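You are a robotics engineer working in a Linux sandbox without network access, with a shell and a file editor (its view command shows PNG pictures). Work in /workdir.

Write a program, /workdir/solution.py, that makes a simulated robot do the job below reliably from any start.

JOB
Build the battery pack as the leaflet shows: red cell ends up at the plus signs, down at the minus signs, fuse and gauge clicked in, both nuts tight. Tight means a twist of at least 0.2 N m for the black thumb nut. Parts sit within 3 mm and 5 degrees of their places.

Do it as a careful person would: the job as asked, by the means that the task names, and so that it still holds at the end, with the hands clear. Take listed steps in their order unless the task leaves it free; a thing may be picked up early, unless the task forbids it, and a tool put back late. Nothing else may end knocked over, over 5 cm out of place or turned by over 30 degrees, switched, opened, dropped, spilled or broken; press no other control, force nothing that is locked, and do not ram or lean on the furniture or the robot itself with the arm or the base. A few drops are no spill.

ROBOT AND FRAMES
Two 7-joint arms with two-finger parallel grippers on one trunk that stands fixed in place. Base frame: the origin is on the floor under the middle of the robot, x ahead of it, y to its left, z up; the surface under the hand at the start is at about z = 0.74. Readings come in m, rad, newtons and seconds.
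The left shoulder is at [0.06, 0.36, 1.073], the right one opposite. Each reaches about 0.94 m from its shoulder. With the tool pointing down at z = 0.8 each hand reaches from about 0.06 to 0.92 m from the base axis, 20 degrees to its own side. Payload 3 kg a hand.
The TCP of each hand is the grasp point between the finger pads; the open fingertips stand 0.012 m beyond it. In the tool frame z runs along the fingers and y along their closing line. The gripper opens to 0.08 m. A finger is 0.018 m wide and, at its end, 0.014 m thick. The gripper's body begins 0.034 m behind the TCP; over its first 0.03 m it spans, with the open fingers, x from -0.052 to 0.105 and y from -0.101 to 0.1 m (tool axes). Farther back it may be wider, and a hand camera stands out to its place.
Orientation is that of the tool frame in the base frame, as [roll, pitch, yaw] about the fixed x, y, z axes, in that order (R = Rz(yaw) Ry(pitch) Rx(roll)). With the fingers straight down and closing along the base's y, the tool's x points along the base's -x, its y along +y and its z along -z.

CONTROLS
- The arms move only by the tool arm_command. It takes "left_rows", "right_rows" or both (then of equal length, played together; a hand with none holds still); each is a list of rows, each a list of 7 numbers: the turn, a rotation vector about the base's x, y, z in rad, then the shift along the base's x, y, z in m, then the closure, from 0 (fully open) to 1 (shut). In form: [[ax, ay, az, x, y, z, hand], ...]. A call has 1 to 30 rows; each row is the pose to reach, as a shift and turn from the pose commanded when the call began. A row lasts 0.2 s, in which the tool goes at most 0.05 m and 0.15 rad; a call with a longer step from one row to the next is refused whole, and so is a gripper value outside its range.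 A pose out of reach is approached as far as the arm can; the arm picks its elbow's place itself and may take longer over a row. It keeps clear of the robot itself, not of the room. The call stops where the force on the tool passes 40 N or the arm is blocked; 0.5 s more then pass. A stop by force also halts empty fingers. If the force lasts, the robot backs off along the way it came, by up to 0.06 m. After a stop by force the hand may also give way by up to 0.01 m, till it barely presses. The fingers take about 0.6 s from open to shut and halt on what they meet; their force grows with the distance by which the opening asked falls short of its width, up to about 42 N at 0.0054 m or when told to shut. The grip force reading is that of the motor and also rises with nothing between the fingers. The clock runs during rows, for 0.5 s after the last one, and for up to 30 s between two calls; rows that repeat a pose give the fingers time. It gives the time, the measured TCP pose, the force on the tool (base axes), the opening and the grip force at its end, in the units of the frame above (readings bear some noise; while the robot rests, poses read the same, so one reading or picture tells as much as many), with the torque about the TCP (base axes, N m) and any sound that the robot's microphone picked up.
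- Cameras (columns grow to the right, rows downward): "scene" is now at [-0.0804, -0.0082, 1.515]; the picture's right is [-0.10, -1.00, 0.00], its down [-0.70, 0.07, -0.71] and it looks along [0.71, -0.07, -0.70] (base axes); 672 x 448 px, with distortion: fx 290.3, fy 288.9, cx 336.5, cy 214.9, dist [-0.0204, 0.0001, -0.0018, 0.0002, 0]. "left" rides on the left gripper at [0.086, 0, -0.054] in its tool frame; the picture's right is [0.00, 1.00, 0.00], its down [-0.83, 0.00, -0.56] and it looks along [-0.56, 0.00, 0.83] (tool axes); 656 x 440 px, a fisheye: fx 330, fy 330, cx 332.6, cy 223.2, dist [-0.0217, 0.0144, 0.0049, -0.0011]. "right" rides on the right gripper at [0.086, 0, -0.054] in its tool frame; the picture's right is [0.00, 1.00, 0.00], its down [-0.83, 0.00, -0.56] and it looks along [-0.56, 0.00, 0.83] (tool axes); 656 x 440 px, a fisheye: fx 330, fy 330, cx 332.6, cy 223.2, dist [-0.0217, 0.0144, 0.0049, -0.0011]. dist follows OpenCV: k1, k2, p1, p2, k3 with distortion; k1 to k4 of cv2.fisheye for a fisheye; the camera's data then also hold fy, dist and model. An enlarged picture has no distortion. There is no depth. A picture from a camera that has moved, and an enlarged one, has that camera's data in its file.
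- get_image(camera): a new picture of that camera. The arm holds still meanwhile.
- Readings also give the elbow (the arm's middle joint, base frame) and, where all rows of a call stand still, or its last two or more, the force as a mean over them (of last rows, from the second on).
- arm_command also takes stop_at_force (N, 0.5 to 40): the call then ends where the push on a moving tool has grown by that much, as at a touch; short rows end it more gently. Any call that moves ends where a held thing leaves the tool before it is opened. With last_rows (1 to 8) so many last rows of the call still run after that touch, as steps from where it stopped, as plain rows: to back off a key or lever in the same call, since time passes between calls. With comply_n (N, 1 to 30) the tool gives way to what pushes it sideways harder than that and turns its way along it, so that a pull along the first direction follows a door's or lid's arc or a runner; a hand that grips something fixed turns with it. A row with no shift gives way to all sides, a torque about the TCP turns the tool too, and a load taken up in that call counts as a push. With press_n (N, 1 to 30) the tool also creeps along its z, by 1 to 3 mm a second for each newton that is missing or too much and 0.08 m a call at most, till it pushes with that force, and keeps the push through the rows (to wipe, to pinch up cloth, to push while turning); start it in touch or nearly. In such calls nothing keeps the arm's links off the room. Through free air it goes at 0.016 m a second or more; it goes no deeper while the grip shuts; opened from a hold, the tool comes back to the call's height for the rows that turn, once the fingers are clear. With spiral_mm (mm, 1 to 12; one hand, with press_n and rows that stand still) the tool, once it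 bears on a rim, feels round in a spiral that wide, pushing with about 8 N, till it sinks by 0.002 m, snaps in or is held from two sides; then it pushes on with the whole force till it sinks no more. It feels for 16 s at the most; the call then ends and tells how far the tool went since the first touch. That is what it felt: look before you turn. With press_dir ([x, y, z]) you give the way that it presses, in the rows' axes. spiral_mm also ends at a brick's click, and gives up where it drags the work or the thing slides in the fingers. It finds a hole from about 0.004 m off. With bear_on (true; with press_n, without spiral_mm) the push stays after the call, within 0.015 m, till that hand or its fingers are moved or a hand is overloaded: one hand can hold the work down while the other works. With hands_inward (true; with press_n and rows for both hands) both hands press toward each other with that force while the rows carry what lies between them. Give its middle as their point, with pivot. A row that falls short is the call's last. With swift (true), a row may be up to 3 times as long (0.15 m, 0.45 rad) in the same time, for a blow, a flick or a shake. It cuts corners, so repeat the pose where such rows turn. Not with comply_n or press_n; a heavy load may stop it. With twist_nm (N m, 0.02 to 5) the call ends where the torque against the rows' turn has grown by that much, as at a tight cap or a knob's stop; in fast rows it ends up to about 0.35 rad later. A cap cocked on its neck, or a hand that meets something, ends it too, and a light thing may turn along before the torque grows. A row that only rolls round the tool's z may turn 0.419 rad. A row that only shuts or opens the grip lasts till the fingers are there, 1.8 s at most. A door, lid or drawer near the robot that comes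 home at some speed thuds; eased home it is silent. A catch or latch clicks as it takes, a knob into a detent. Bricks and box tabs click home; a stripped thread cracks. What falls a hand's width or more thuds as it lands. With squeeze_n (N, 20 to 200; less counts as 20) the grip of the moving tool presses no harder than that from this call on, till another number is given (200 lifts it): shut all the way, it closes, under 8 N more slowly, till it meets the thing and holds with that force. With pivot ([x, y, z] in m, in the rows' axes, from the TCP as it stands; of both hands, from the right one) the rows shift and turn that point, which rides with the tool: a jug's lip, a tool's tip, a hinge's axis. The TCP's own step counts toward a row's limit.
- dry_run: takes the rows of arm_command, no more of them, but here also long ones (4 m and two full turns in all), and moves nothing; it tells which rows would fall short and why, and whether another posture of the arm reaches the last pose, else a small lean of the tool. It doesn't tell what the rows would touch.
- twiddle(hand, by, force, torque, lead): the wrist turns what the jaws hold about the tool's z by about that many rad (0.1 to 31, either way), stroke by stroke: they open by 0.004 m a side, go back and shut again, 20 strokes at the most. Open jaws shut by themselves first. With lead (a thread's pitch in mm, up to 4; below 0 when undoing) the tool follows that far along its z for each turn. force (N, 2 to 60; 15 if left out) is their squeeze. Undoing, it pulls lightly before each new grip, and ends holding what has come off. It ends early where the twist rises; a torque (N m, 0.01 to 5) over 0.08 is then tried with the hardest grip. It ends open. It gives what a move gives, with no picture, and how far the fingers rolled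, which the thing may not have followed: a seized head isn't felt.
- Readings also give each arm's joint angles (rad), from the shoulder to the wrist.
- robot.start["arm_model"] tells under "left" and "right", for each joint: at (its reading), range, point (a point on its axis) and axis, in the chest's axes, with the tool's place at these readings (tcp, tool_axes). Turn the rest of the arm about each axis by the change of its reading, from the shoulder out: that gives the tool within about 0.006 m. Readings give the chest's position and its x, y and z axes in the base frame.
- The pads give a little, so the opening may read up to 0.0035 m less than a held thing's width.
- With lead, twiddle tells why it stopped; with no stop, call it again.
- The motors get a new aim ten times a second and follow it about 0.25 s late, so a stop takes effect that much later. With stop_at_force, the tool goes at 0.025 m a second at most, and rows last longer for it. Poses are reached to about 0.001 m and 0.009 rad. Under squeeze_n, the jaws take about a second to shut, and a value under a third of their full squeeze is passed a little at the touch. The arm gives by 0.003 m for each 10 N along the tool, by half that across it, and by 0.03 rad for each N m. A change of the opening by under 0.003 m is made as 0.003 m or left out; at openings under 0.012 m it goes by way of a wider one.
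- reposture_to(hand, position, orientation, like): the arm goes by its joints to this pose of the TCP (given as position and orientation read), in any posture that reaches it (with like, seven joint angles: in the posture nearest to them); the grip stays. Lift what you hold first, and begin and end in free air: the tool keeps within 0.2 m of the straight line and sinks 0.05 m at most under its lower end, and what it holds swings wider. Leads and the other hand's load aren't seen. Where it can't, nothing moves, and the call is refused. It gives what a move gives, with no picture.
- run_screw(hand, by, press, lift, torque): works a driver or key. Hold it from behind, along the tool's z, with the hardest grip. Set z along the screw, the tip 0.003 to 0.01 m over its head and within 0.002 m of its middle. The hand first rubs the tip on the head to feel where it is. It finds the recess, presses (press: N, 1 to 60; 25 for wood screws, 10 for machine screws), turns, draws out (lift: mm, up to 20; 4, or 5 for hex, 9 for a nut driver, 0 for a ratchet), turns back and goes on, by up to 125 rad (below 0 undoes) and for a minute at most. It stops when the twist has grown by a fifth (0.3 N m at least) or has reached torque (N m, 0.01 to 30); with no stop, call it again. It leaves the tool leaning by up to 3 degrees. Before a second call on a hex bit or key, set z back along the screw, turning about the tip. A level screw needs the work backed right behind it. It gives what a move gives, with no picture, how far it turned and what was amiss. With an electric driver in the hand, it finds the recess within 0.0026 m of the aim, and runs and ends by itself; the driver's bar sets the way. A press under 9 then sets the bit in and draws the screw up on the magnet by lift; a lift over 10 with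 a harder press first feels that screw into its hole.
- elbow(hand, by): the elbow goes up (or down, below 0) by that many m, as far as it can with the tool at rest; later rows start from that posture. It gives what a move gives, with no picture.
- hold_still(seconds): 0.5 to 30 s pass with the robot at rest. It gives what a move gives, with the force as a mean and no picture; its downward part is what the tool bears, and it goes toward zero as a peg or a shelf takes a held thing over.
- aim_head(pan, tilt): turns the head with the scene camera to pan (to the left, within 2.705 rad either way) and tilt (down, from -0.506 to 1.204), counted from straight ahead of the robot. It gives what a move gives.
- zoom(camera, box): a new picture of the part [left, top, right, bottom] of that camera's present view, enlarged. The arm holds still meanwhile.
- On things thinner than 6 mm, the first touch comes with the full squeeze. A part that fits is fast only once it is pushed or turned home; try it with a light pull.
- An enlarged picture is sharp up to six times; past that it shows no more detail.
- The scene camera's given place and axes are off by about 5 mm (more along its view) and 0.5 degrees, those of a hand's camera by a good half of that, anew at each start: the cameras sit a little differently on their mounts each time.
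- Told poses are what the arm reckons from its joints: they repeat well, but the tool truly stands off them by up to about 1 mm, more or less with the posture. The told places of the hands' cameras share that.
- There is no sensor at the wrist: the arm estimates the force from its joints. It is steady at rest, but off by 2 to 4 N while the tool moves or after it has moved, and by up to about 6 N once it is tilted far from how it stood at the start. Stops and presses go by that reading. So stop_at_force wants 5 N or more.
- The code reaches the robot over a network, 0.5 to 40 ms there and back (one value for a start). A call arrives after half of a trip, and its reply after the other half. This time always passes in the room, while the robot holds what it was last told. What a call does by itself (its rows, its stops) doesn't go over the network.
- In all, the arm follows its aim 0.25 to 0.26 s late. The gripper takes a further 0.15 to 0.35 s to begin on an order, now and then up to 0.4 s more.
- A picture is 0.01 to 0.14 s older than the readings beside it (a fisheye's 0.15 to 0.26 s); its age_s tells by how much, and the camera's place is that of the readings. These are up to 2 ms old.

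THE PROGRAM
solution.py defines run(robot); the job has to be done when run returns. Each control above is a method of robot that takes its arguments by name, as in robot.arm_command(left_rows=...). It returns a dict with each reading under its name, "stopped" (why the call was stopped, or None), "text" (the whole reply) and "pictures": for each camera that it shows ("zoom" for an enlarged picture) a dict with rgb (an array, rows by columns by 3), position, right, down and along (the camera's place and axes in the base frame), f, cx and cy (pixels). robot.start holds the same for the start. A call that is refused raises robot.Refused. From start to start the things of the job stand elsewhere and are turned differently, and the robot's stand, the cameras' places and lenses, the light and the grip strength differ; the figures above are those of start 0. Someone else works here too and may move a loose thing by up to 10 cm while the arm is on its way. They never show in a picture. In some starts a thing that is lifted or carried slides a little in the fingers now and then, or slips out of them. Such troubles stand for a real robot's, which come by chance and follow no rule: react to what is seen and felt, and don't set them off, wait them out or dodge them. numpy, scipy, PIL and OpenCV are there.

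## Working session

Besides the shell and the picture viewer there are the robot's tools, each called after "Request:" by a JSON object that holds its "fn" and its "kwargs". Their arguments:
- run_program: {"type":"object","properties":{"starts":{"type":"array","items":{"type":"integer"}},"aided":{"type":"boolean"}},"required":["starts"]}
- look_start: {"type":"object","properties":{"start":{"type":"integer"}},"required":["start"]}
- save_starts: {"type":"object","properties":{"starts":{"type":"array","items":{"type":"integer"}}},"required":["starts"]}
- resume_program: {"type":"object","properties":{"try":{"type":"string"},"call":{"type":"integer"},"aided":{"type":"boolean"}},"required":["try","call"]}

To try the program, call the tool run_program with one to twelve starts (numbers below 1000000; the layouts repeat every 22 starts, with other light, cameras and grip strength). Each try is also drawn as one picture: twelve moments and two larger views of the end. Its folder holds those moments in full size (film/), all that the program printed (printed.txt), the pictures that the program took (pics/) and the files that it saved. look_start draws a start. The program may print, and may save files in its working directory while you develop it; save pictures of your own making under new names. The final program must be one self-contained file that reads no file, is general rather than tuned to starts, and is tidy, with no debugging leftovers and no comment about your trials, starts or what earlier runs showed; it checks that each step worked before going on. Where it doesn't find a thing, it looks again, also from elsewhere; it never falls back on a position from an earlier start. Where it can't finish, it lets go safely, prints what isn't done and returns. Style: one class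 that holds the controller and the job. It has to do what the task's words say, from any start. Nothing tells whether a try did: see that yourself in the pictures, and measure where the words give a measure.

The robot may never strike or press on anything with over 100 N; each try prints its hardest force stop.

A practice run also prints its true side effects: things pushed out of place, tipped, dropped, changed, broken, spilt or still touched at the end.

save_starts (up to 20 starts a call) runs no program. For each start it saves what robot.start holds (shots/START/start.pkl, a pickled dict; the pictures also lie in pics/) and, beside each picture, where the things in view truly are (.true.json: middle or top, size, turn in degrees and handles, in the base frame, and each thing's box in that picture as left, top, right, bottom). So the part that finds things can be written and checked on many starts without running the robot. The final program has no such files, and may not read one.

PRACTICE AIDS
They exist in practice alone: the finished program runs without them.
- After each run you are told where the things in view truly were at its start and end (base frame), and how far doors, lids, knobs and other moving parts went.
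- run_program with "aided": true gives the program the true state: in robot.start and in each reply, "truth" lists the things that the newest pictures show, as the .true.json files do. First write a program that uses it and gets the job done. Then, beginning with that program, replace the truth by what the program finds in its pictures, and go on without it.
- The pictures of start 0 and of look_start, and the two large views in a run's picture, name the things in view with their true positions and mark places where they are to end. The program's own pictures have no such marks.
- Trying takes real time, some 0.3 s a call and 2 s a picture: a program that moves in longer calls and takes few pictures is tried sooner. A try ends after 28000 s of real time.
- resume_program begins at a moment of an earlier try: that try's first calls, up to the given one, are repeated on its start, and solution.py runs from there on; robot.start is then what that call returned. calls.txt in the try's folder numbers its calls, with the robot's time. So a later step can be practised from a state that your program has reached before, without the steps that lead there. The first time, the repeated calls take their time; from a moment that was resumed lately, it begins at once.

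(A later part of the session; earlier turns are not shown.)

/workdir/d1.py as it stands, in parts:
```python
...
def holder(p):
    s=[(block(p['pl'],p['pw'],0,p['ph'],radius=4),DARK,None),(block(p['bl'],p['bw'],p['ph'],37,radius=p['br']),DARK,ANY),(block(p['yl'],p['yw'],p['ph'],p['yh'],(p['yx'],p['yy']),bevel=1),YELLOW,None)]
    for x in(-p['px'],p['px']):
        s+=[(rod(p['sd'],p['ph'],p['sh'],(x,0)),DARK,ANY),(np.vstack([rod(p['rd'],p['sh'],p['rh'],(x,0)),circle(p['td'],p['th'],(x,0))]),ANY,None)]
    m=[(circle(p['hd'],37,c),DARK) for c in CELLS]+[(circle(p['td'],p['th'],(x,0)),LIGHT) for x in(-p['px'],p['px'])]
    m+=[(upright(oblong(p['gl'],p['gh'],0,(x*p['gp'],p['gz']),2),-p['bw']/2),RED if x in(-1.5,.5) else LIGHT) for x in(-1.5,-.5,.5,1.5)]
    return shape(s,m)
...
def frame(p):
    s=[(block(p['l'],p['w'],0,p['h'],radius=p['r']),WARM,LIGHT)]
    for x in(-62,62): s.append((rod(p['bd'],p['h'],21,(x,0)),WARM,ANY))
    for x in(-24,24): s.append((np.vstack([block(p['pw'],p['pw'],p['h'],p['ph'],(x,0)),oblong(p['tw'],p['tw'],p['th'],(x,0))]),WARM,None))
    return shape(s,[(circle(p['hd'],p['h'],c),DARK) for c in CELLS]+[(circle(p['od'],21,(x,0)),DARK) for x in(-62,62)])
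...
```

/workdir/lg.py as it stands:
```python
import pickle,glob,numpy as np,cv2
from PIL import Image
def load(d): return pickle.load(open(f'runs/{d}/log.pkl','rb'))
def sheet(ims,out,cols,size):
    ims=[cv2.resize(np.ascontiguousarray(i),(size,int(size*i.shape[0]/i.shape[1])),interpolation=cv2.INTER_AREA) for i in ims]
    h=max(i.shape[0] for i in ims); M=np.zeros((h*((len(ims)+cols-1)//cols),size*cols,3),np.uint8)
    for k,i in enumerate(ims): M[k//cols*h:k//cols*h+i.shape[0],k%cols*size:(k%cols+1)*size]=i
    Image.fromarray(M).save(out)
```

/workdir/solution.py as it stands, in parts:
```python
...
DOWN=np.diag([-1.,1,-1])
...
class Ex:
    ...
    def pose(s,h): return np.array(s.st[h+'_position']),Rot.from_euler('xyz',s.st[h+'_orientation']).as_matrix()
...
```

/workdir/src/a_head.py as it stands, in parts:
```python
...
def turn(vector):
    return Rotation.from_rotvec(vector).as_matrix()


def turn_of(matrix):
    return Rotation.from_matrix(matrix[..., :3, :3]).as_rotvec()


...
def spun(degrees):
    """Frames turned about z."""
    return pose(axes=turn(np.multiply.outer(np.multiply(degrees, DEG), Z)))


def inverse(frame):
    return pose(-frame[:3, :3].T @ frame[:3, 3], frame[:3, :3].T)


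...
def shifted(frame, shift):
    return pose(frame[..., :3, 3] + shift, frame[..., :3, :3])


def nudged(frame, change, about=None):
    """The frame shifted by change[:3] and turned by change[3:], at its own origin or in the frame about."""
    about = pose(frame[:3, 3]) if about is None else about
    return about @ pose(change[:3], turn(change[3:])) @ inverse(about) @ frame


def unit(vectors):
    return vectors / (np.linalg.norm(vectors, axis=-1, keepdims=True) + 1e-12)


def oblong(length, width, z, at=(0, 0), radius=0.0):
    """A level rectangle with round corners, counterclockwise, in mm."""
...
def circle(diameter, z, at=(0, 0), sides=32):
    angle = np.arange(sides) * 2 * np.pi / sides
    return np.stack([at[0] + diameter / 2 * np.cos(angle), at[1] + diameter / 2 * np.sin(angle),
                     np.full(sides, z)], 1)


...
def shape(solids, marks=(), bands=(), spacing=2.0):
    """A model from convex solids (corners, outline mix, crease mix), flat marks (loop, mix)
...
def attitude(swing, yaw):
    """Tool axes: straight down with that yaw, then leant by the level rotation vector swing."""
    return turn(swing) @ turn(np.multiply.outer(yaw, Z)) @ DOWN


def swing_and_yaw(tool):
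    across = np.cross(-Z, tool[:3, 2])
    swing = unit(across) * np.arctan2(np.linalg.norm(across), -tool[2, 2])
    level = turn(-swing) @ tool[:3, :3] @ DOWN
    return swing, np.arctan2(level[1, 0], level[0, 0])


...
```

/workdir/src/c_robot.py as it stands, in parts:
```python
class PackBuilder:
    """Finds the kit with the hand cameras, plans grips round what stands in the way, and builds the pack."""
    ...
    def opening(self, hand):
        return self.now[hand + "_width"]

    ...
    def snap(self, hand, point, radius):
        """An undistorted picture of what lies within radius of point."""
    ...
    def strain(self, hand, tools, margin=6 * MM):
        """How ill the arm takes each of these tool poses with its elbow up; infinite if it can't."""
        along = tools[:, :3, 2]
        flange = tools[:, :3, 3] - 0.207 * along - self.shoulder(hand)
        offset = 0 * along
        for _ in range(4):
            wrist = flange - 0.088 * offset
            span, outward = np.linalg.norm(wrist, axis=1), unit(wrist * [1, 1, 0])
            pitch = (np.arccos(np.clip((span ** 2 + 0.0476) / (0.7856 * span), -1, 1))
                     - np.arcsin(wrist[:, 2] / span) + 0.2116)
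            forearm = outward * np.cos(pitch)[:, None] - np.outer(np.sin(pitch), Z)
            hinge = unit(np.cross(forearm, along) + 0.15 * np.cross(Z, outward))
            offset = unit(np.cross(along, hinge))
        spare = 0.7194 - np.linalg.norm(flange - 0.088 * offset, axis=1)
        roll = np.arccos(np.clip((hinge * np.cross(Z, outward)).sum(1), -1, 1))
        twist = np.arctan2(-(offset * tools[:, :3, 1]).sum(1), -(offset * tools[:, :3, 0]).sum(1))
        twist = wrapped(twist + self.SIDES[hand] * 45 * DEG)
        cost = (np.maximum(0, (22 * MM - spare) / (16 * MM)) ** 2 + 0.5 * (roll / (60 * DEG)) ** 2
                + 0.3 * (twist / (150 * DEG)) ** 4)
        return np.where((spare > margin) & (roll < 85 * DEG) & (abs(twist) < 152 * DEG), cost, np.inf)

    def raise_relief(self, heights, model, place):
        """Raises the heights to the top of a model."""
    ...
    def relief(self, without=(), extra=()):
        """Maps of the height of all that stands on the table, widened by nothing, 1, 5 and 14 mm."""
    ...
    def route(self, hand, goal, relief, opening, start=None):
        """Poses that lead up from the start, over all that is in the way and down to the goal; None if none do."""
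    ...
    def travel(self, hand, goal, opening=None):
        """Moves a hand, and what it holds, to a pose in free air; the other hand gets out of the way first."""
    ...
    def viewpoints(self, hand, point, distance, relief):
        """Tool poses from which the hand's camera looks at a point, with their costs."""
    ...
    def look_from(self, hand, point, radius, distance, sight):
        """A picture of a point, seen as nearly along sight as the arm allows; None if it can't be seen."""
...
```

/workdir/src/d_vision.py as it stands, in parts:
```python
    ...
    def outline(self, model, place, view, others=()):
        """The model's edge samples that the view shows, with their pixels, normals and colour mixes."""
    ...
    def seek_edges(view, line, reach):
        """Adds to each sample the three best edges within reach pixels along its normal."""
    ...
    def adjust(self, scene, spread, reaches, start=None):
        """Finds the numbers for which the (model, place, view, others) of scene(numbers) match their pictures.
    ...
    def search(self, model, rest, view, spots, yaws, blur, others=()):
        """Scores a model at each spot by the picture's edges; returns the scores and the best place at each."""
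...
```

```bash
cd /workdir; cat > src/e_survey.py <<'EOF'
    # ------------------------------------------------------------ finding the kit

    def spot(self, x, y, z=0.0):
        """A frame at this place, given in mm in the holder's frame."""
        return self.holder @ pose(np.multiply((x, y, z), MM))

    def lay_out(self):
        """Sets the things that stay in place by the holder's place, and maps their heights."""
        self.scenery = [(self.models[name], self.holder) for name in ("holder", "stands")]
        self.scenery += [(self.models["foam"], self.spot(*at)) for at in FOAMS]
        self.floor = np.full(self.CELLS, self.holder[2, 3] - 8 * MM, np.float32)
        self.raise_relief(self.floor, self.models["mat"], self.holder)
        self.ground = self.floor.copy()
        for model, place in self.scenery + [self.leaflet]:
            self.raise_relief(self.ground, model, place)

    def find_holder(self):
        self.ground = np.full(self.CELLS, MAT_TOP + 0.12, np.float32)
        model = self.models["holder"]
        for hand, x, y in (("right", 0.75, -0.05), ("left", 0.75, 0.15), ("right", 0.75, -0.3), ("right", 0.55, 0)):
            self.travel(hand, pose((x - 0.19, y, 1.05), DOWN), 0.08)
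            view = self.snap(hand, np.array([x, y, MAT_TOP]), 0.3)
            grid = np.mgrid[x - 0.18:x + 0.18:0.003, y - 0.24:y + 0.24:0.003, MAT_TOP:1].reshape(3, -1).T
            scores, places = self.search(model, pose(), view, grid, [-90], 2 * MM)
            place, share = self.fit(model, places[scores.argmax()], [view], spread=(8, 8, 5, 0.5, 0.5, 5), reach=6)
            if share > 0.55:
                self.holder = place
                self.leaflet = (shape([(np.vstack([oblong(600, 200, 0, (0, 250)), oblong(600, 150, 320, (0, 275))]),
                                        ANY, None)], spacing=50), shifted(place, -8 * MM * Z))
                return self.lay_out()
        raise RuntimeError("the holder was not found")

    def calibrate(self, hand):
        """Finds how the hand's camera truly sits, from pictures of the holder all round."""
        model, views = self.models["holder"], []
        sights = [(1, 0, -0.8), (0.3, 1, -1), (0, 0, -1), (0.3, -1, -1)]
        for sight in sights[::-self.SIDES[hand]]:
            views.append(self.look_from(hand, self.spot(0, 0, 45)[:3, 3], 0.1, 0.24, sight))
        views = [view for view in views if view]

        def scene(values):
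            return [(model, nudged(self.holder, values[:6]),
                     dict(view, pose=view["told"] @ nudged(pose(), values[6:])), ()) for view in views]

        spread = np.multiply([5, 5, 3, 0.3, 0.3, 2, 3, 3, 3, 0.4, 0.4, 0.4], np.tile(np.repeat([MM, DEG], 3), 2))
        values, share = self.adjust(scene, spread, np.multiply([6, 6, 4, 3, 2, 1.4, 1], MM))
        if share < 0.5:
            raise RuntimeError(f"the {hand} camera does not show the holder")
        self.holder, self.skew[hand] = nudged(self.holder, values[:6]), nudged(pose(), values[6:])
        self.lay_out()
        return values, share

EOF
cat > dev_tail.py <<'EOF'


import pickle, os, time, sys, traceback
np.set_printoptions(precision=2, suppress=True, linewidth=170)
class Dev(PackBuilder):
    count = 0
    def __init__(self, robot):
        self.out = open('log.txt', 'w'); self.fits = []; self.views = []
        super().__init__(robot)
    def say(self, *a, loud=False):
        t = ' '.join(str(x) for x in a)
        self.out.write(f"[{self.count} {self.now['time']:.0f}s] {t}\n"); self.out.flush()
        if loud: print(t)
    def call(self, control, **arguments):
        reply = super().call(control, **arguments)
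        self.count += 1
        if reply.get('stopped'): self.say('  stopped:', reply['stopped'][:200])
        return reply
    def view_of(self, hand, picture):
        v = super().view_of(hand, picture); v['number'] = self.count; v['width'] = self.opening(hand)
        self.views.append({k: x for k, x in v.items() if k not in ('log', 'screens')})
        return v
    def dump(self):
        keep = {k: v for k, v in self.__dict__.items() if k in ('holder', 'skew', 'mount', 'parts', 'views', 'fits', 'held')}
        pickle.dump(keep, open('dump.pkl', 'wb'))
EOF
cat > t1.py <<'EOF'
def run(robot):
    b=Dev(robot);t0=time.time()
    try:
        b.find_holder(); b.say('holder',b.holder[:3,3]*1e3,turn_of(b.holder)/DEG)
        for hand,xs in (('right',(110,390)),('left',(-110,-330))):
            v,s=b.calibrate(hand); b.say(hand,round(s,2),b.holder[:3,3]*1e3,turn_of(b.holder)/DEG,v[6:9]*1e3,v[9:]/DEG,loud=True)
            for x,y in ((xs[0],85),(xs[1],85),(xs[1],-115),(xs[0],-115)):
                v=b.look_from(hand,b.spot(x,y,10)[:3,3],0.19,0.34,(0.3,0,-1)); b.views[-1]['tag']='survey'
    except Exception: traceback.print_exc()
    b.dump(); b.say('real',time.time()-t0)
EOF
cat > build.py <<'EOF'
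import sys,glob
s=''.join(open(f).read() for f in sorted(glob.glob('/workdir/src/[a-y]_*.py')))
if len(sys.argv)>1: s+=open('/workdir/dev_tail.py').read()+open('/workdir/'+sys.argv[1]).read()+''.join('\n'+a for a in sys.argv[2:])+'\n'
else: s+=open('/workdir/src/z_run.py').read()
open('/workdir/solution.py','w').write(s)
EOF
python3 build.py t1.py; cat > o1.py <<'EOF'
import time,pickle
exec(open('solution.py').read())
class R: start=pickle.load(open('shots/0/start.pkl','rb'))
t=time.time();b=PackBuilder(R);print(time.time()-t,len(b.finger_skin),len(b.palm_skin),{k:(len(v['grips']),len(v['skin'])) for k,v in b.kinds.items()})
print(b.mount['right'])
b.holder=pose((.777,0,.748),turn(-Z*np.pi/2));b.leaflet=(shape([(np.vstack([oblong(600, 200, 0, (0, 250)), oblong(600, 150, 320, (0, 275))]),ANY, None)], spacing=50), shifted(b.holder, -8 * MM * Z))
t=time.time();b.lay_out();print(time.time()-t)
t=time.time();r=b.relief();print(time.time()-t)
for hand in b.SIDES:
  for s in [(1, 0, -0.8), (0.3, 1, -1), (0, 0, -1), (0.3, -1, -1)]:
    t=time.time();p=b.spot(0,0,45)[:3,3];tools,cost=b.viewpoints(hand,p,.24,r)
    cost += 6 * np.linalg.norm(unit(p - b.eye(hand, tools)[:, :3, 3]) - unit(np.array(s)), axis=1);g=tools[cost.argmin()]
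    P=b.route(hand,g,r,.08);print(hand,s,g[:3,3],np.array(swing_and_yaw(g)[0])/DEG,swing_and_yaw(g)[1]/DEG,len(P or []),round(time.time()-t,2))
for x in (.70,.78,.8,.82,.85,.88): print(x,[b.strain('right',pose([(.06+x,-.36,.87)],attitude(np.array([[0,-l*DEG,0]]),np.array([0.]))))[0].round(1) for l in (0,15,30,45,55)])
EOF
python3 o1.py
```

```text
0.5049560070037842 221 934 {'hood': (152, 300), 'board': (140, 148), 'frame': (141, 256), 'cell': (26, 46), 'link': (26, 52), 'fuse': (44, 42), 'nut': (13, 46), 'gauge': (158, 89)}
[[-0.   -0.83 -0.56  0.09]
 [ 1.   -0.    0.   -0.  ]
 [-0.   -0.56  0.83 -0.05]
 [ 0.    0.    0.    1.  ]]
0.0447545051574707
0.10320496559143066
left (1, 0, -0.8) [ 0.69 -0.    0.93] [  0. -24.   0.] 0.0 7 0.03
left (0.3, 1, -1) [ 0.73 -0.05  0.94] [ 11.31 -11.31   0.  ] 45.000000000000014 8 0.03
left (0, 0, -1) [ 0.75 -0.03  0.95] [ 16.97 -16.97   0.  ] -135.0 19 0.03
left (0.3, -1, -1) [0.76 0.06 0.94] [-15.45  -4.14   0.  ] -75.0 11 0.02
right (1, 0, -0.8) [0.69 0.   0.93] [  0. -24.   0.] 0.0 7 0.02
right (0.3, 1, -1) [ 0.76 -0.06  0.94] [15.45 -4.14  0.  ] 75.0 11 0.02
right (0, 0, -1) [0.75 0.03 0.95] [-16.97 -16.97   0.  ] 135.0 19 0.02
right (0.3, -1, -1) [0.73 0.05 0.94] [-11.31 -11.31   0.  ] -45.000000000000014 8 0.02
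0.7 [np.float64(0.0), np.float64(0.0), np.float64(0.0), np.float64(inf), np.float64(inf)]
0.78 [np.float64(0.0), np.float64(0.0), np.float64(0.0), np.float64(inf), np.float64(0.0)]
0.8 [np.float64(0.8), np.float64(0.0), np.float64(0.0), np.float64(0.0), np.float64(0.0)]
0.82 [np.float64(inf), np.float64(0.0), np.float64(0.0), np.float64(0.0), np.float64(inf)]
0.85 [np.float64(inf), np.float64(0.8), np.float64(0.0), np.float64(0.0), np.float64(inf)]
0.88 [np.float64(inf), np.float64(inf), np.float64(0.2), np.float64(0.0), np.float64(0.0)]
```

```bash
cd /workdir; python3 - <<'EOF'
s=open('src/c_robot.py').read()
s=s.replace('''            hinge = unit(np.cross(forearm, along) + 0.15 * np.cross(Z, outward))
''','''            normal, hinge = np.cross(Z, outward), np.cross(forearm, along)
            bend = (hinge * normal).sum(1)
            hinge = unit(hinge * np.sign(bend)[:, None] + 0.15 * normal)
''')
s=s.replace("(hinge * np.cross(Z, outward)).sum(1)","(hinge * normal).sum(1)")
s=s.replace('''        return np.where((spare > margin) & (roll < 85 * DEG) & (abs(twist) < 152 * DEG), cost, np.inf)''','''        return np.where((spare > margin) & (bend > -0.3) & (roll < 70 * DEG) & (abs(twist) < 152 * DEG), cost, np.inf)''')
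open('src/c_robot.py','w').write(s)
EOF
python3 build.py t1.py; python3 o1.py | tail -6
```

```text
0.7 [np.float64(0.0), np.float64(0.0), np.float64(0.0), np.float64(inf), np.float64(inf)]
0.78 [np.float64(0.0), np.float64(0.0), np.float64(0.0), np.float64(0.0), np.float64(inf)]
0.8 [np.float64(0.8), np.float64(0.0), np.float64(0.0), np.float64(0.0), np.float64(inf)]
0.82 [np.float64(inf), np.float64(0.0), np.float64(0.0), np.float64(0.0), np.float64(inf)]
0.85 [np.float64(inf), np.float64(0.8), np.float64(0.0), np.float64(0.0), np.float64(0.0)]
0.88 [np.float64(inf), np.float64(inf), np.float64(0.2), np.float64(0.0), np.float64(0.0)]
```

Request:
{"fn": "run_program", "kwargs": {"starts": [0,4]}}

```text
start 0: the program ran to its end; ended at 58 s after 38 calls; force stops 0; side effects: none; picture: runs/007_start0/film.png
truly, at the start (base frame, m): pack cell middle [0.616, 0.32, 0.78], turned -173.0 degrees; pack cell middle [0.65, 0.281, 0.78], turned -90.0 degrees; pack cell middle [0.65, 0.227, 0.78], turned -90.0 degrees; pack cell middle [0.627, 0.103, 0.78], turned -4.0 degrees; pack cell middle [0.712, 0.335, 0.78], turned -90.0 degrees; pack cell middle [0.754, 0.292, 0.78], turned -77.0 degrees; pack cell middle [0.737, 0.218, 0.78], turned 151.0 degrees; pack cell middle [0.712, 0.173, 0.78], turned -90.0 degrees; cell frame middle [0.836, 0.216, 0.758], turned 178.0 degrees; link plate middle [0.704, -0.047, 0.753], turned 2.0 degrees; link plate middle [0.882, 0.102, 0.753], turned -54.0 degrees; protection board middle [0.607, -0.315, 0.759], turned 58.0 degrees; pack hood middle [0.853, -0.362, 0.764], turned -92.0 degrees; pack fuse middle [0.705, -0.201, 0.751], turned -122.0 degrees; gauge module middle [0.705, -0.426, 0.746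], turned 9.0 degrees; black thumb nut middle [0.766, -0.279, 0.756], turned 34.0 degrees
truly, at the end (base frame, m): pack cell middle [0.616, 0.32, 0.78], turned -173.0 degrees; pack cell middle [0.65, 0.281, 0.78], turned -90.0 degrees; pack cell middle [0.65, 0.227, 0.78], turned -90.0 degrees; pack cell middle [0.627, 0.103, 0.78], turned -4.0 degrees; pack cell middle [0.712, 0.335, 0.78], turned -90.0 degrees; pack cell middle [0.754, 0.292, 0.78], turned -77.0 degrees; pack cell middle [0.737, 0.218, 0.78], turned 151.0 degrees; pack cell middle [0.712, 0.173, 0.78], turned -90.0 degrees; cell frame middle [0.836, 0.216, 0.758], turned 178.0 degrees; link plate middle [0.704, -0.047, 0.753], turned 2.0 degrees; link plate middle [0.882, 0.102, 0.753], turned -54.0 degrees; protection board middle [0.607, -0.315, 0.759], turned 58.0 degrees; pack hood middle [0.853, -0.362, 0.764], turned -92.0 degrees; pack fuse middle [0.705, -0.201, 0.751], turned -122.0 degrees; gauge module middle [0.705, -0.426, 0.746], turned 9.0 degrees; black thumb nut middle [0.766, -0.279, 0.756], turned 34.0 degrees
right 0.72 [774.84   0.65 750.15] [  0.05  -0.04 -89.97] [ 2.48  0.84 -2.23] [-0.03  0.04  0.07]
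left 0.76 [775.38   1.   748.9 ] [ -0.03  -0.07 -89.53] [-2.3  -0.14  0.95] [-0.07  0.3  -0.38]

start 4: the program ran to its end; ended at 60 s after 38 calls; force stops 0; side effects: none; picture: runs/007_start4/film.png
truly, at the start (base frame, m): pack cell middle [0.663, 0.242, 0.78], turned -137.0 degrees; pack cell middle [0.7, 0.181, 0.78], turned -90.0 degrees; pack cell middle [0.7, 0.127, 0.78], turned -90.0 degrees; pack cell middle [0.655, 0.046, 0.78], turned -78.0 degrees; pack cell middle [0.762, 0.235, 0.78], turned -90.0 degrees; pack cell middle [0.789, 0.185, 0.78], turned -86.0 degrees; pack cell middle [0.796, 0.148, 0.78], turned 97.0 degrees; pack cell middle [0.762, 0.073, 0.78], turned -90.0 degrees; cell frame middle [0.884, 0.157, 0.758], turned -120.0 degrees; link plate middle [0.73, 0.003, 0.753], turned -139.0 degrees; link plate middle [0.908, -0.114, 0.753], turned -23.0 degrees; protection board middle [0.68, -0.326, 0.763], turned -61.0 degrees; pack hood middle [0.922, -0.368, 0.764], turned -6.0 degrees; pack fuse middle [0.822, -0.313, 0.751], turned 72.0 degrees; gauge module middle [0.746, -0.485, 0.754], turned 158.0 degrees; black thumb nut middle [0.843, -0.442, 0.756], turned 25.0 degrees
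truly, at the end (base frame, m): pack cell middle [0.663, 0.242, 0.78], turned -137.0 degrees; pack cell middle [0.7, 0.181, 0.78], turned -90.0 degrees; pack cell middle [0.7, 0.127, 0.78], turned -90.0 degrees; pack cell middle [0.655, 0.046, 0.78], turned -78.0 degrees; pack cell middle [0.762, 0.235, 0.78], turned -90.0 degrees; pack cell middle [0.789, 0.185, 0.78], turned -86.0 degrees; pack cell middle [0.796, 0.148, 0.78], turned 97.0 degrees; pack cell middle [0.762, 0.073, 0.78], turned -90.0 degrees; cell frame middle [0.884, 0.157, 0.758], turned -120.0 degrees; link plate middle [0.73, 0.003, 0.753], turned -139.0 degrees; link plate middle [0.908, -0.114, 0.753], turned -23.0 degrees; protection board middle [0.68, -0.326, 0.763], turned -61.0 degrees; pack hood middle [0.922, -0.368, 0.764], turned -6.0 degrees; pack fuse middle [0.822, -0.313, 0.751], turned 72.0 degrees; gauge module middle [0.746, -0.485, 0.754], turned 158.0 degrees; black thumb nut middle [0.843, -0.442, 0.756], turned 25.0 degrees
right 0.62 [ 825.32 -100.95  749.47] [ -0.1   -0.26 -90.17] [ 0.18  0.27 -4.  ] [-0.   -0.13  0.02]
left 0.84 [824.37 -99.52 750.45] [ -0.06   0.02 -89.97] [-0.91  0.18 -2.11] [ 0.2  -0.22  0.18]
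```

```bash
cd /workdir; cat > off.py <<'EOF'
import pickle,json,glob,time,sys
from PIL import Image
from lg import sheet
exec(''.join(open(f).read() for f in sorted(glob.glob('/workdir/src/[a-y]_*.py'))))
np.set_printoptions(precision=2,suppress=True,linewidth=170)
class R0: start=pickle.load(open('/workdir/shots/0/start.pkl','rb'))
b=PackBuilder(R0)
def loadrun(d):
    d=glob.glob('/workdir/runs/*'+d)[0] if not d.startswith('/') else d
    D=pickle.load(open(d+'/dump.pkl','rb'));D['dir']=d
    return D
def getview(D,v):
    if isinstance(v,int): v=[w for w in D['views'] if w['number']==v][0]
    rgb=np.array(Image.open(f"{D['dir']}/pics/{v['number']:03d}_zoom.png").convert('RGB'))
    fingers=[(b.finger,v['tool']@side@pose(Y*v['width']/2)) for side in spun([0,180])]
    return dict(v,rgb=rgb,log=np.log(rgb.astype(np.float32)+12),screens=fingers+[(b.palm,v['tool'])])
def overlay(view,items,s=1,crop=True,text=''):
    im=cv2.resize((255*(view['rgb']/255.)**.75).astype(np.uint8),None,fx=s,fy=s,interpolation=cv2.INTER_CUBIC);U=[]
    for m,p,*o in items:
        l=b.outline(b.models[m] if isinstance(m,str) else m,p,view,*o)
        if len(l['point'])==0: continue
        b.seek_edges(view,l,2.5);U.append(l['pixel'])
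        for u,f in zip(l['pixel'],l['found']):
            cv2.circle(im,tuple(np.round(((u+.5)*s-.5)*16).astype(int)),14,(0,255,0) if abs(f).min()<1.2 else (255,0,255),-1,cv2.LINE_AA,4)
    if crop and U:
        U=np.vstack(U)*s;c=(U.min(0)+U.max(0))/2;h=(U.max(0)-U.min(0)).max()/2+25
        im=cv2.getRectSubPix(im,(int(2*h),int(2*h)),tuple(map(float,c)))
    if text: cv2.putText(im,text,(4,int(im.shape[0]*.06)),0,im.shape[0]/600,(255,255,0),1+im.shape[0]//500)
    return im
def show(p): return f"{p[:3,3]*1e3} {turn_of(p)/DEG}"
EOF
cat > o2.py <<'EOF'
exec(open('off.py').read())
ims=[]
for d in('007_start0','007_start4'):
    D=loadrun(d);print(d,show(D['holder']));print(open(D['dir']+'/log.txt').read()[-60:])
    for v in D['views'][1:]:
        if 'tag' in v: continue
        v=getview(D,v);v['pose']=v['told']@D['skew'][v['hand']]
        p,s=b.fit(b.models['holder'],D['holder'],[v],spread=(8,8,8,3,3,3),reach=6)
        print(v['hand'],show(inverse(D['holder'])@p),round(s,2),v['pose'][:3,2])
        if d[-1]=='4': ims.append(overlay(v,[('holder',p)]))
sheet(ims,'v/a.png',4,390)
EOF
python3 o2.py
```

```text
007_start0 [775.38   1.   748.9 ] [ -0.03  -0.07 -89.53]
  0.95] [-0.07  0.3  -0.38]
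[38 58s] real 68.85989618301392
Traceback (most recent call last):
  File "/workdir/o2.py", line 7, in <module>
    v=getview(D,v);v['pose']=v['told']@D['skew'][v['hand']]
  File "<string>", line 14, in getview
FileNotFoundError: [Errno 2] No such file or directory: '/workdir/runs/007_start0/pics/005_zoom.png'
```

View /workdir/v/a.png

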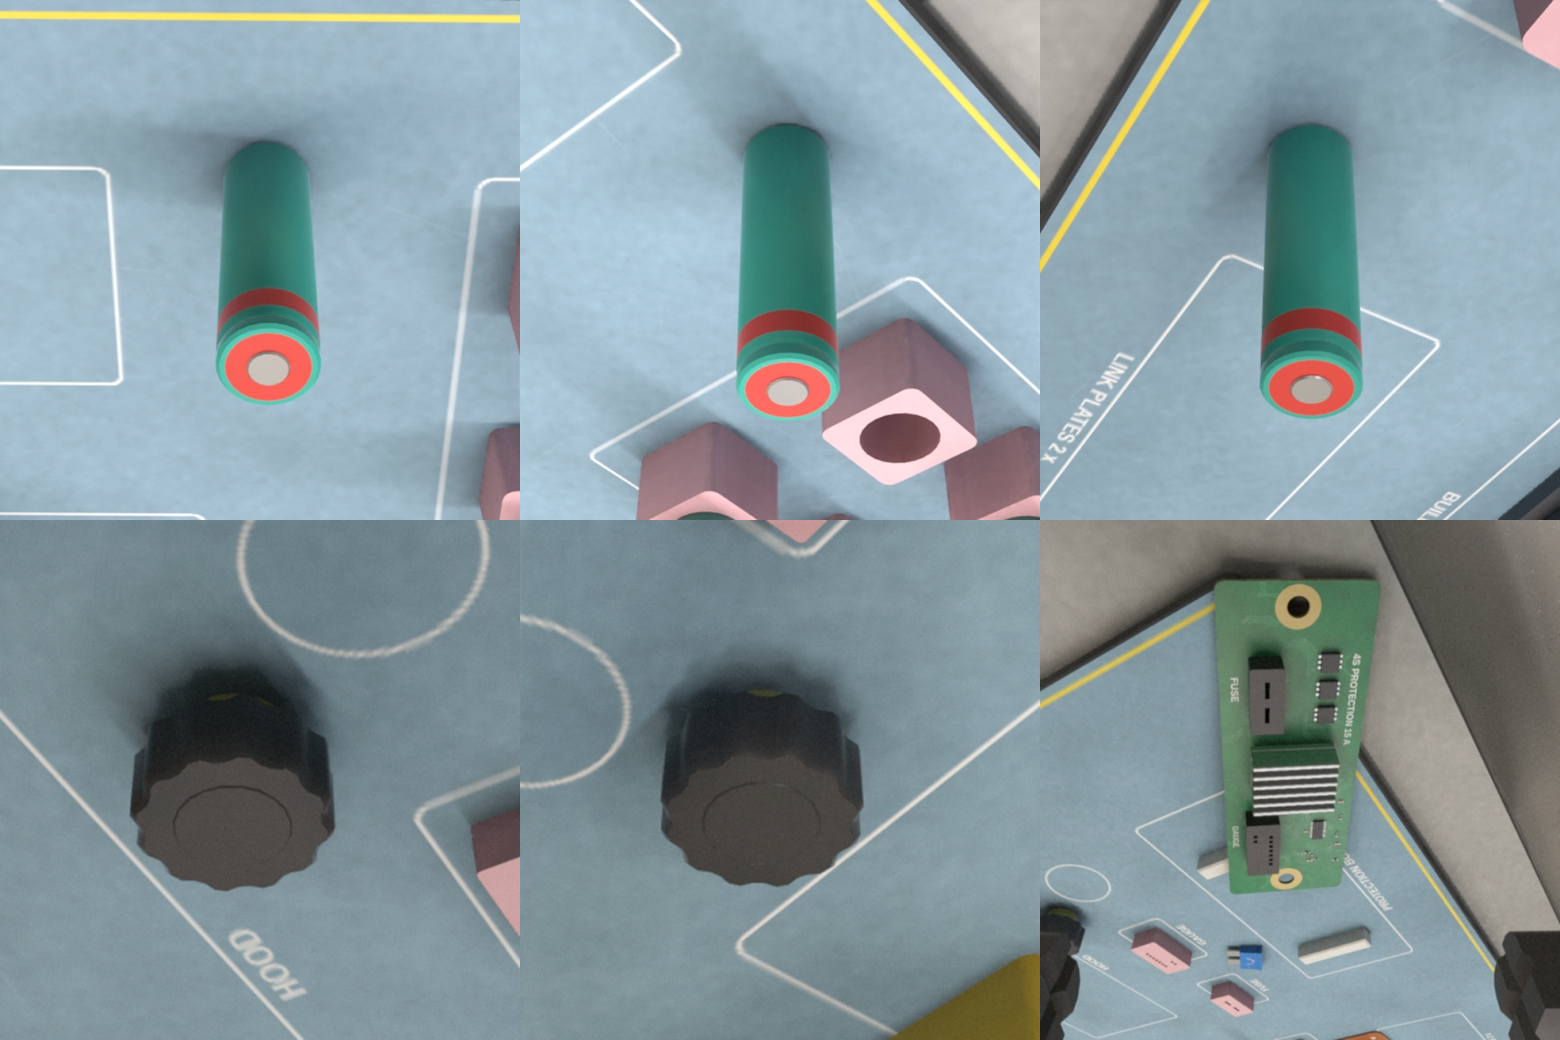

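```bash
cd /workdir; ls runs/007_start0 runs/007_start0/pics | tr '\n' ' '; echo; head -12 runs/007_start0/calls.txt; df -h . | tail -1; du -sh runs
```

```text
runs/007_start0: calls.txt dump.pkl film film.png log.txt pics printed.txt solution.py  runs/007_start0/pics: 000_left.json 000_left.png 000_right.json 000_right.png 000_scene.json 000_scene.png 003_zoom.json 003_zoom.png 006_zoom.json 006_zoom.png 008_zoom.json 008_zoom.png 011_zoom.json 011_zoom.png 015_zoom.json 015_zoom.png 017_zoom.json 017_zoom.png 020_zoom.json 020_zoom.png 022_zoom.json 022_zoom.png 024_zoom.json 024_zoom.png 028_zoom.json 028_zoom.png 031_zoom.json 031_zoom.png 035_zoom.json 035_zoom.png 037_zoom.json 037_zoom.png 040_zoom.json 040_zoom.png 042_zoom.json 042_zoom.png 044_zoom.json 044_zoom.png 047_zoom.json 047_zoom.png 
1 3.0 s arm_command
2 4.8 s arm_command
3 4.8 s zoom
4 7.7 s arm_command
5 7.7 s zoom
6 11.0 s arm_command
7 11.0 s zoom
8 14.1 s arm_command
9 14.1 s zoom
10 19.3 s arm_command
11 20.8 s arm_command
12 20.8 s zoom
/dev/vda        252G  1.8G   80G   3% /
391M	runs
```

```bash
cd /workdir; python3 - <<'EOF'
s=open('off.py').read()
s=s.replace('''D['dir']=d
''','''D['dir']=d
    D['pics']=[(f[:-4]+'png',json.load(open(f))) for f in sorted(glob.glob(d+'/pics/*_zoom.json'))]
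''')
s=s.replace('''    rgb=np.array(Image.open(f"{D['dir']}/pics/{v['number']:03d}_zoom.png").convert('RGB'))''','''    f=min(D['pics'],key=lambda p:np.linalg.norm(p[1]['position']-v['told'][:3,3])*1e3+abs(p[1]['f']-v['f'])+abs(p[1]['cx']-v['centre'][0])+abs(p[1]['cy']-v['centre'][1])+100*abs(p[1].get('age_s',0)-v.get('age',0)))[0]
    rgb=np.array(Image.open(f).convert('RGB'))''')
open('off.py','w').write(s)
s=open('dev_tail.py').read()
s=s.replace("v['number'] = self.count;","v['number'] = self.count; v['age'] = picture.get('age_s', 0);")
open('dev_tail.py','w').write(s)
EOF
python3 o2.py
```

```text
007_start0 [775.38   1.   748.9 ] [ -0.03  -0.07 -89.53]
  0.95] [-0.07  0.3  -0.38]
[38 58s] real 68.85989618301392

right [ 0.2  -0.67  1.64] [ 0.17  0.09 -0.49] 0.83 [ 0.85  0.   -0.53]
right [ 0.67 -0.43  1.19] [ 0.22  0.27 -0.54] 0.81 [ 0.2   0.74 -0.64]
right [ 0.2  -0.61  1.1 ] [ 0.    0.31 -0.48] 0.75 [-0.12  0.12 -0.98]
right [ 0.33 -0.7   1.25] [-0.08  0.09 -0.38] 0.83 [ 0.54 -0.54 -0.64]
left [0.16 0.18 0.29] [0.02 0.02 0.05] 0.9 [ 0.2  -0.74 -0.64]
left [-0.17 -0.   -0.37] [ 0.08  0.03 -0.  ] 0.83 [-0.12 -0.13 -0.98]
left [ 0.28 -0.22  0.4 ] [-0.03 -0.06 -0.16] 0.84 [ 0.54  0.55 -0.64]
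left [ 0.02  0.03 -0.17] [ 0.01 -0.06  0.04] 0.89 [ 0.85  0.   -0.52]
007_start4 [824.37 -99.52 750.45] [ -0.06   0.02 -89.97]
 -2.11] [ 0.2  -0.22  0.18]
[38 60s] real 69.01418542861938

right [ 1.08  1.02 -0.06] [ 0.24 -0.04 -0.25] 0.87 [ 0.85 -0.   -0.53]
right [ 1.41  1.05 -1.05] [ 0.19 -0.04 -0.3 ] 0.87 [ 0.2   0.74 -0.64]
right [ 1.35  0.89 -0.94] [ 0.15  0.03 -0.21] 0.79 [-0.12  0.13 -0.98]
right [ 0.72  0.32 -0.36] [-0.06  0.01 -0.1 ] 0.81 [ 0.42 -0.74 -0.53]
left [ 0.2  -0.03 -0.3 ] [-0.02 -0.09 -0.01] 0.89 [ 0.22 -0.82 -0.53]
left [-0.16  0.07 -0.04] [ 0.03  0.07 -0.05] 0.84 [-0.16  0.05 -0.99]
left [ 0.06 -0.03  0.04] [ 0.03  0.02 -0.02] 0.84 [-0.16  0.05 -0.99]
left [0.04 0.09 0.05] [ 0.04 -0.05 -0.14] 0.86 [ 0.85 -0.   -0.53]
```

View /workdir/v/a.png

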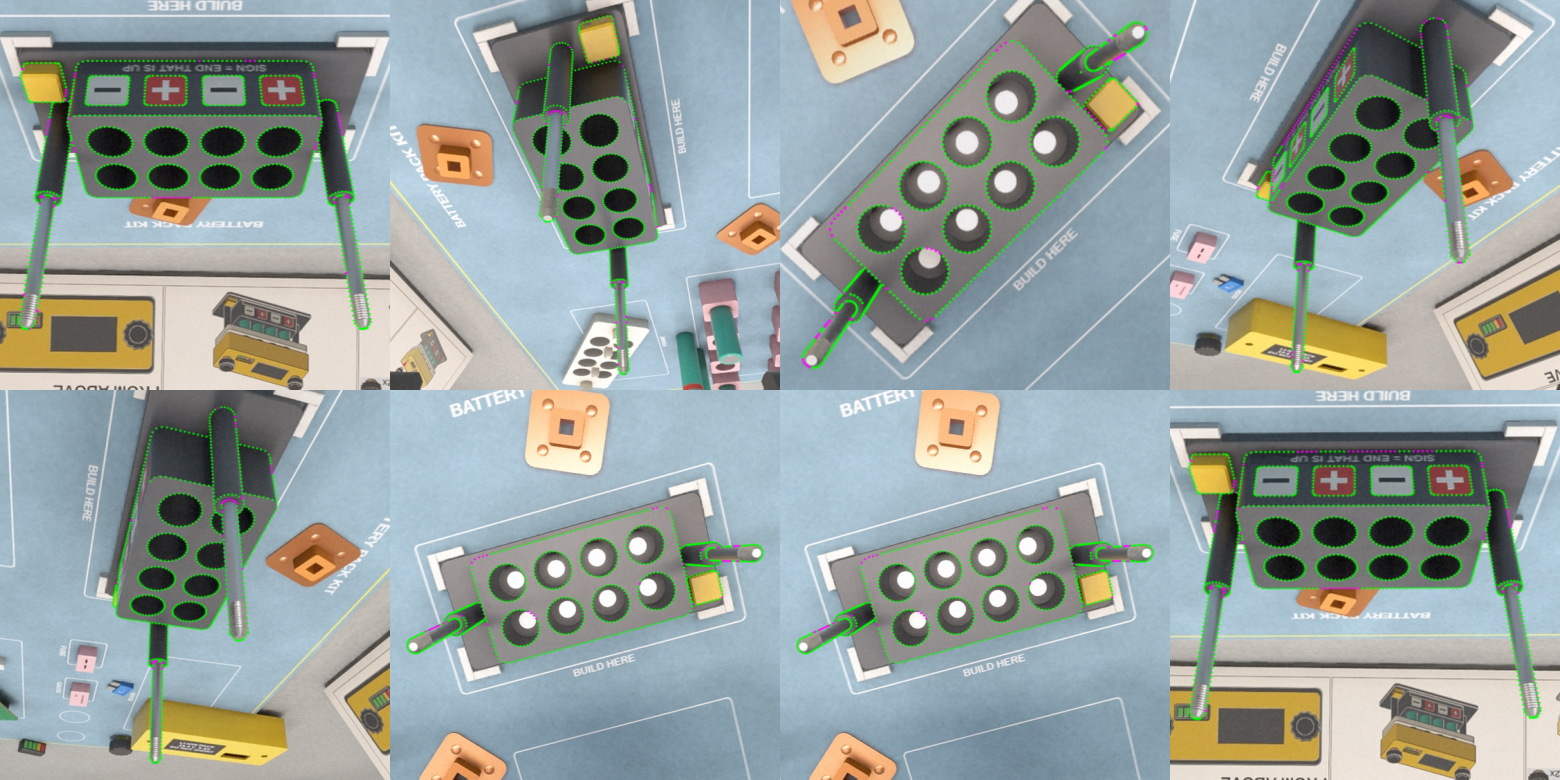

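```bash
cd /workdir; cat > o3.py <<'EOF'
exec(open('off.py').read())
ims=[]
for d,links in(('007_start0',[(.704,-.047,2),(.882,.102,-54)]),('007_start4',[(.73,.003,-139),(.908,-.114,-23)])):
    D=loadrun(d);V=[];H=D['holder']
    for v in D['views'][1:]:
        v=getview(D,v);v['pose']=v['told']@D['skew'][v['hand']]
        if 'tag' in v:
            if d[-1]=='4': ims.append(overlay(v,[('mat',H),('stands',H)]+[('foam',H@pose((x*MM,y*MM,0))) for x,y in FOAMS],crop=False))
            continue
        p,s=b.fit(b.models['holder'],H,[v],spread=(8,8,8,3,3,3),reach=6)
        v['pose']=H@inverse(p)@v['pose'];V.append(v)
    for x,y,a in links:
        p,s=b.fit(b.models['link'],pose((x,y,H[2,3]),turn(Z*a*DEG)),V,[(b.models['holder'],H)],spread=(8,8,4,.5,.5,5),reach=4)
        print(show(inverse(H)@p),round(s,2))
sheet(ims,'v/a.png',4,400)
EOF
python3 o3.py
```

```text
[ 46.98 -70.87  -1.03] [ 0.19 -0.03 92.2 ] 0.84
[-101.94  106.92   -0.79] [-0.1   0.01 35.96] 0.81
[-102.91  -94.9    -0.98] [ -0.03   0.1  -48.75] 0.81
[14.   83.01 -0.96] [ 0.05 -0.01 66.85] 0.88
```

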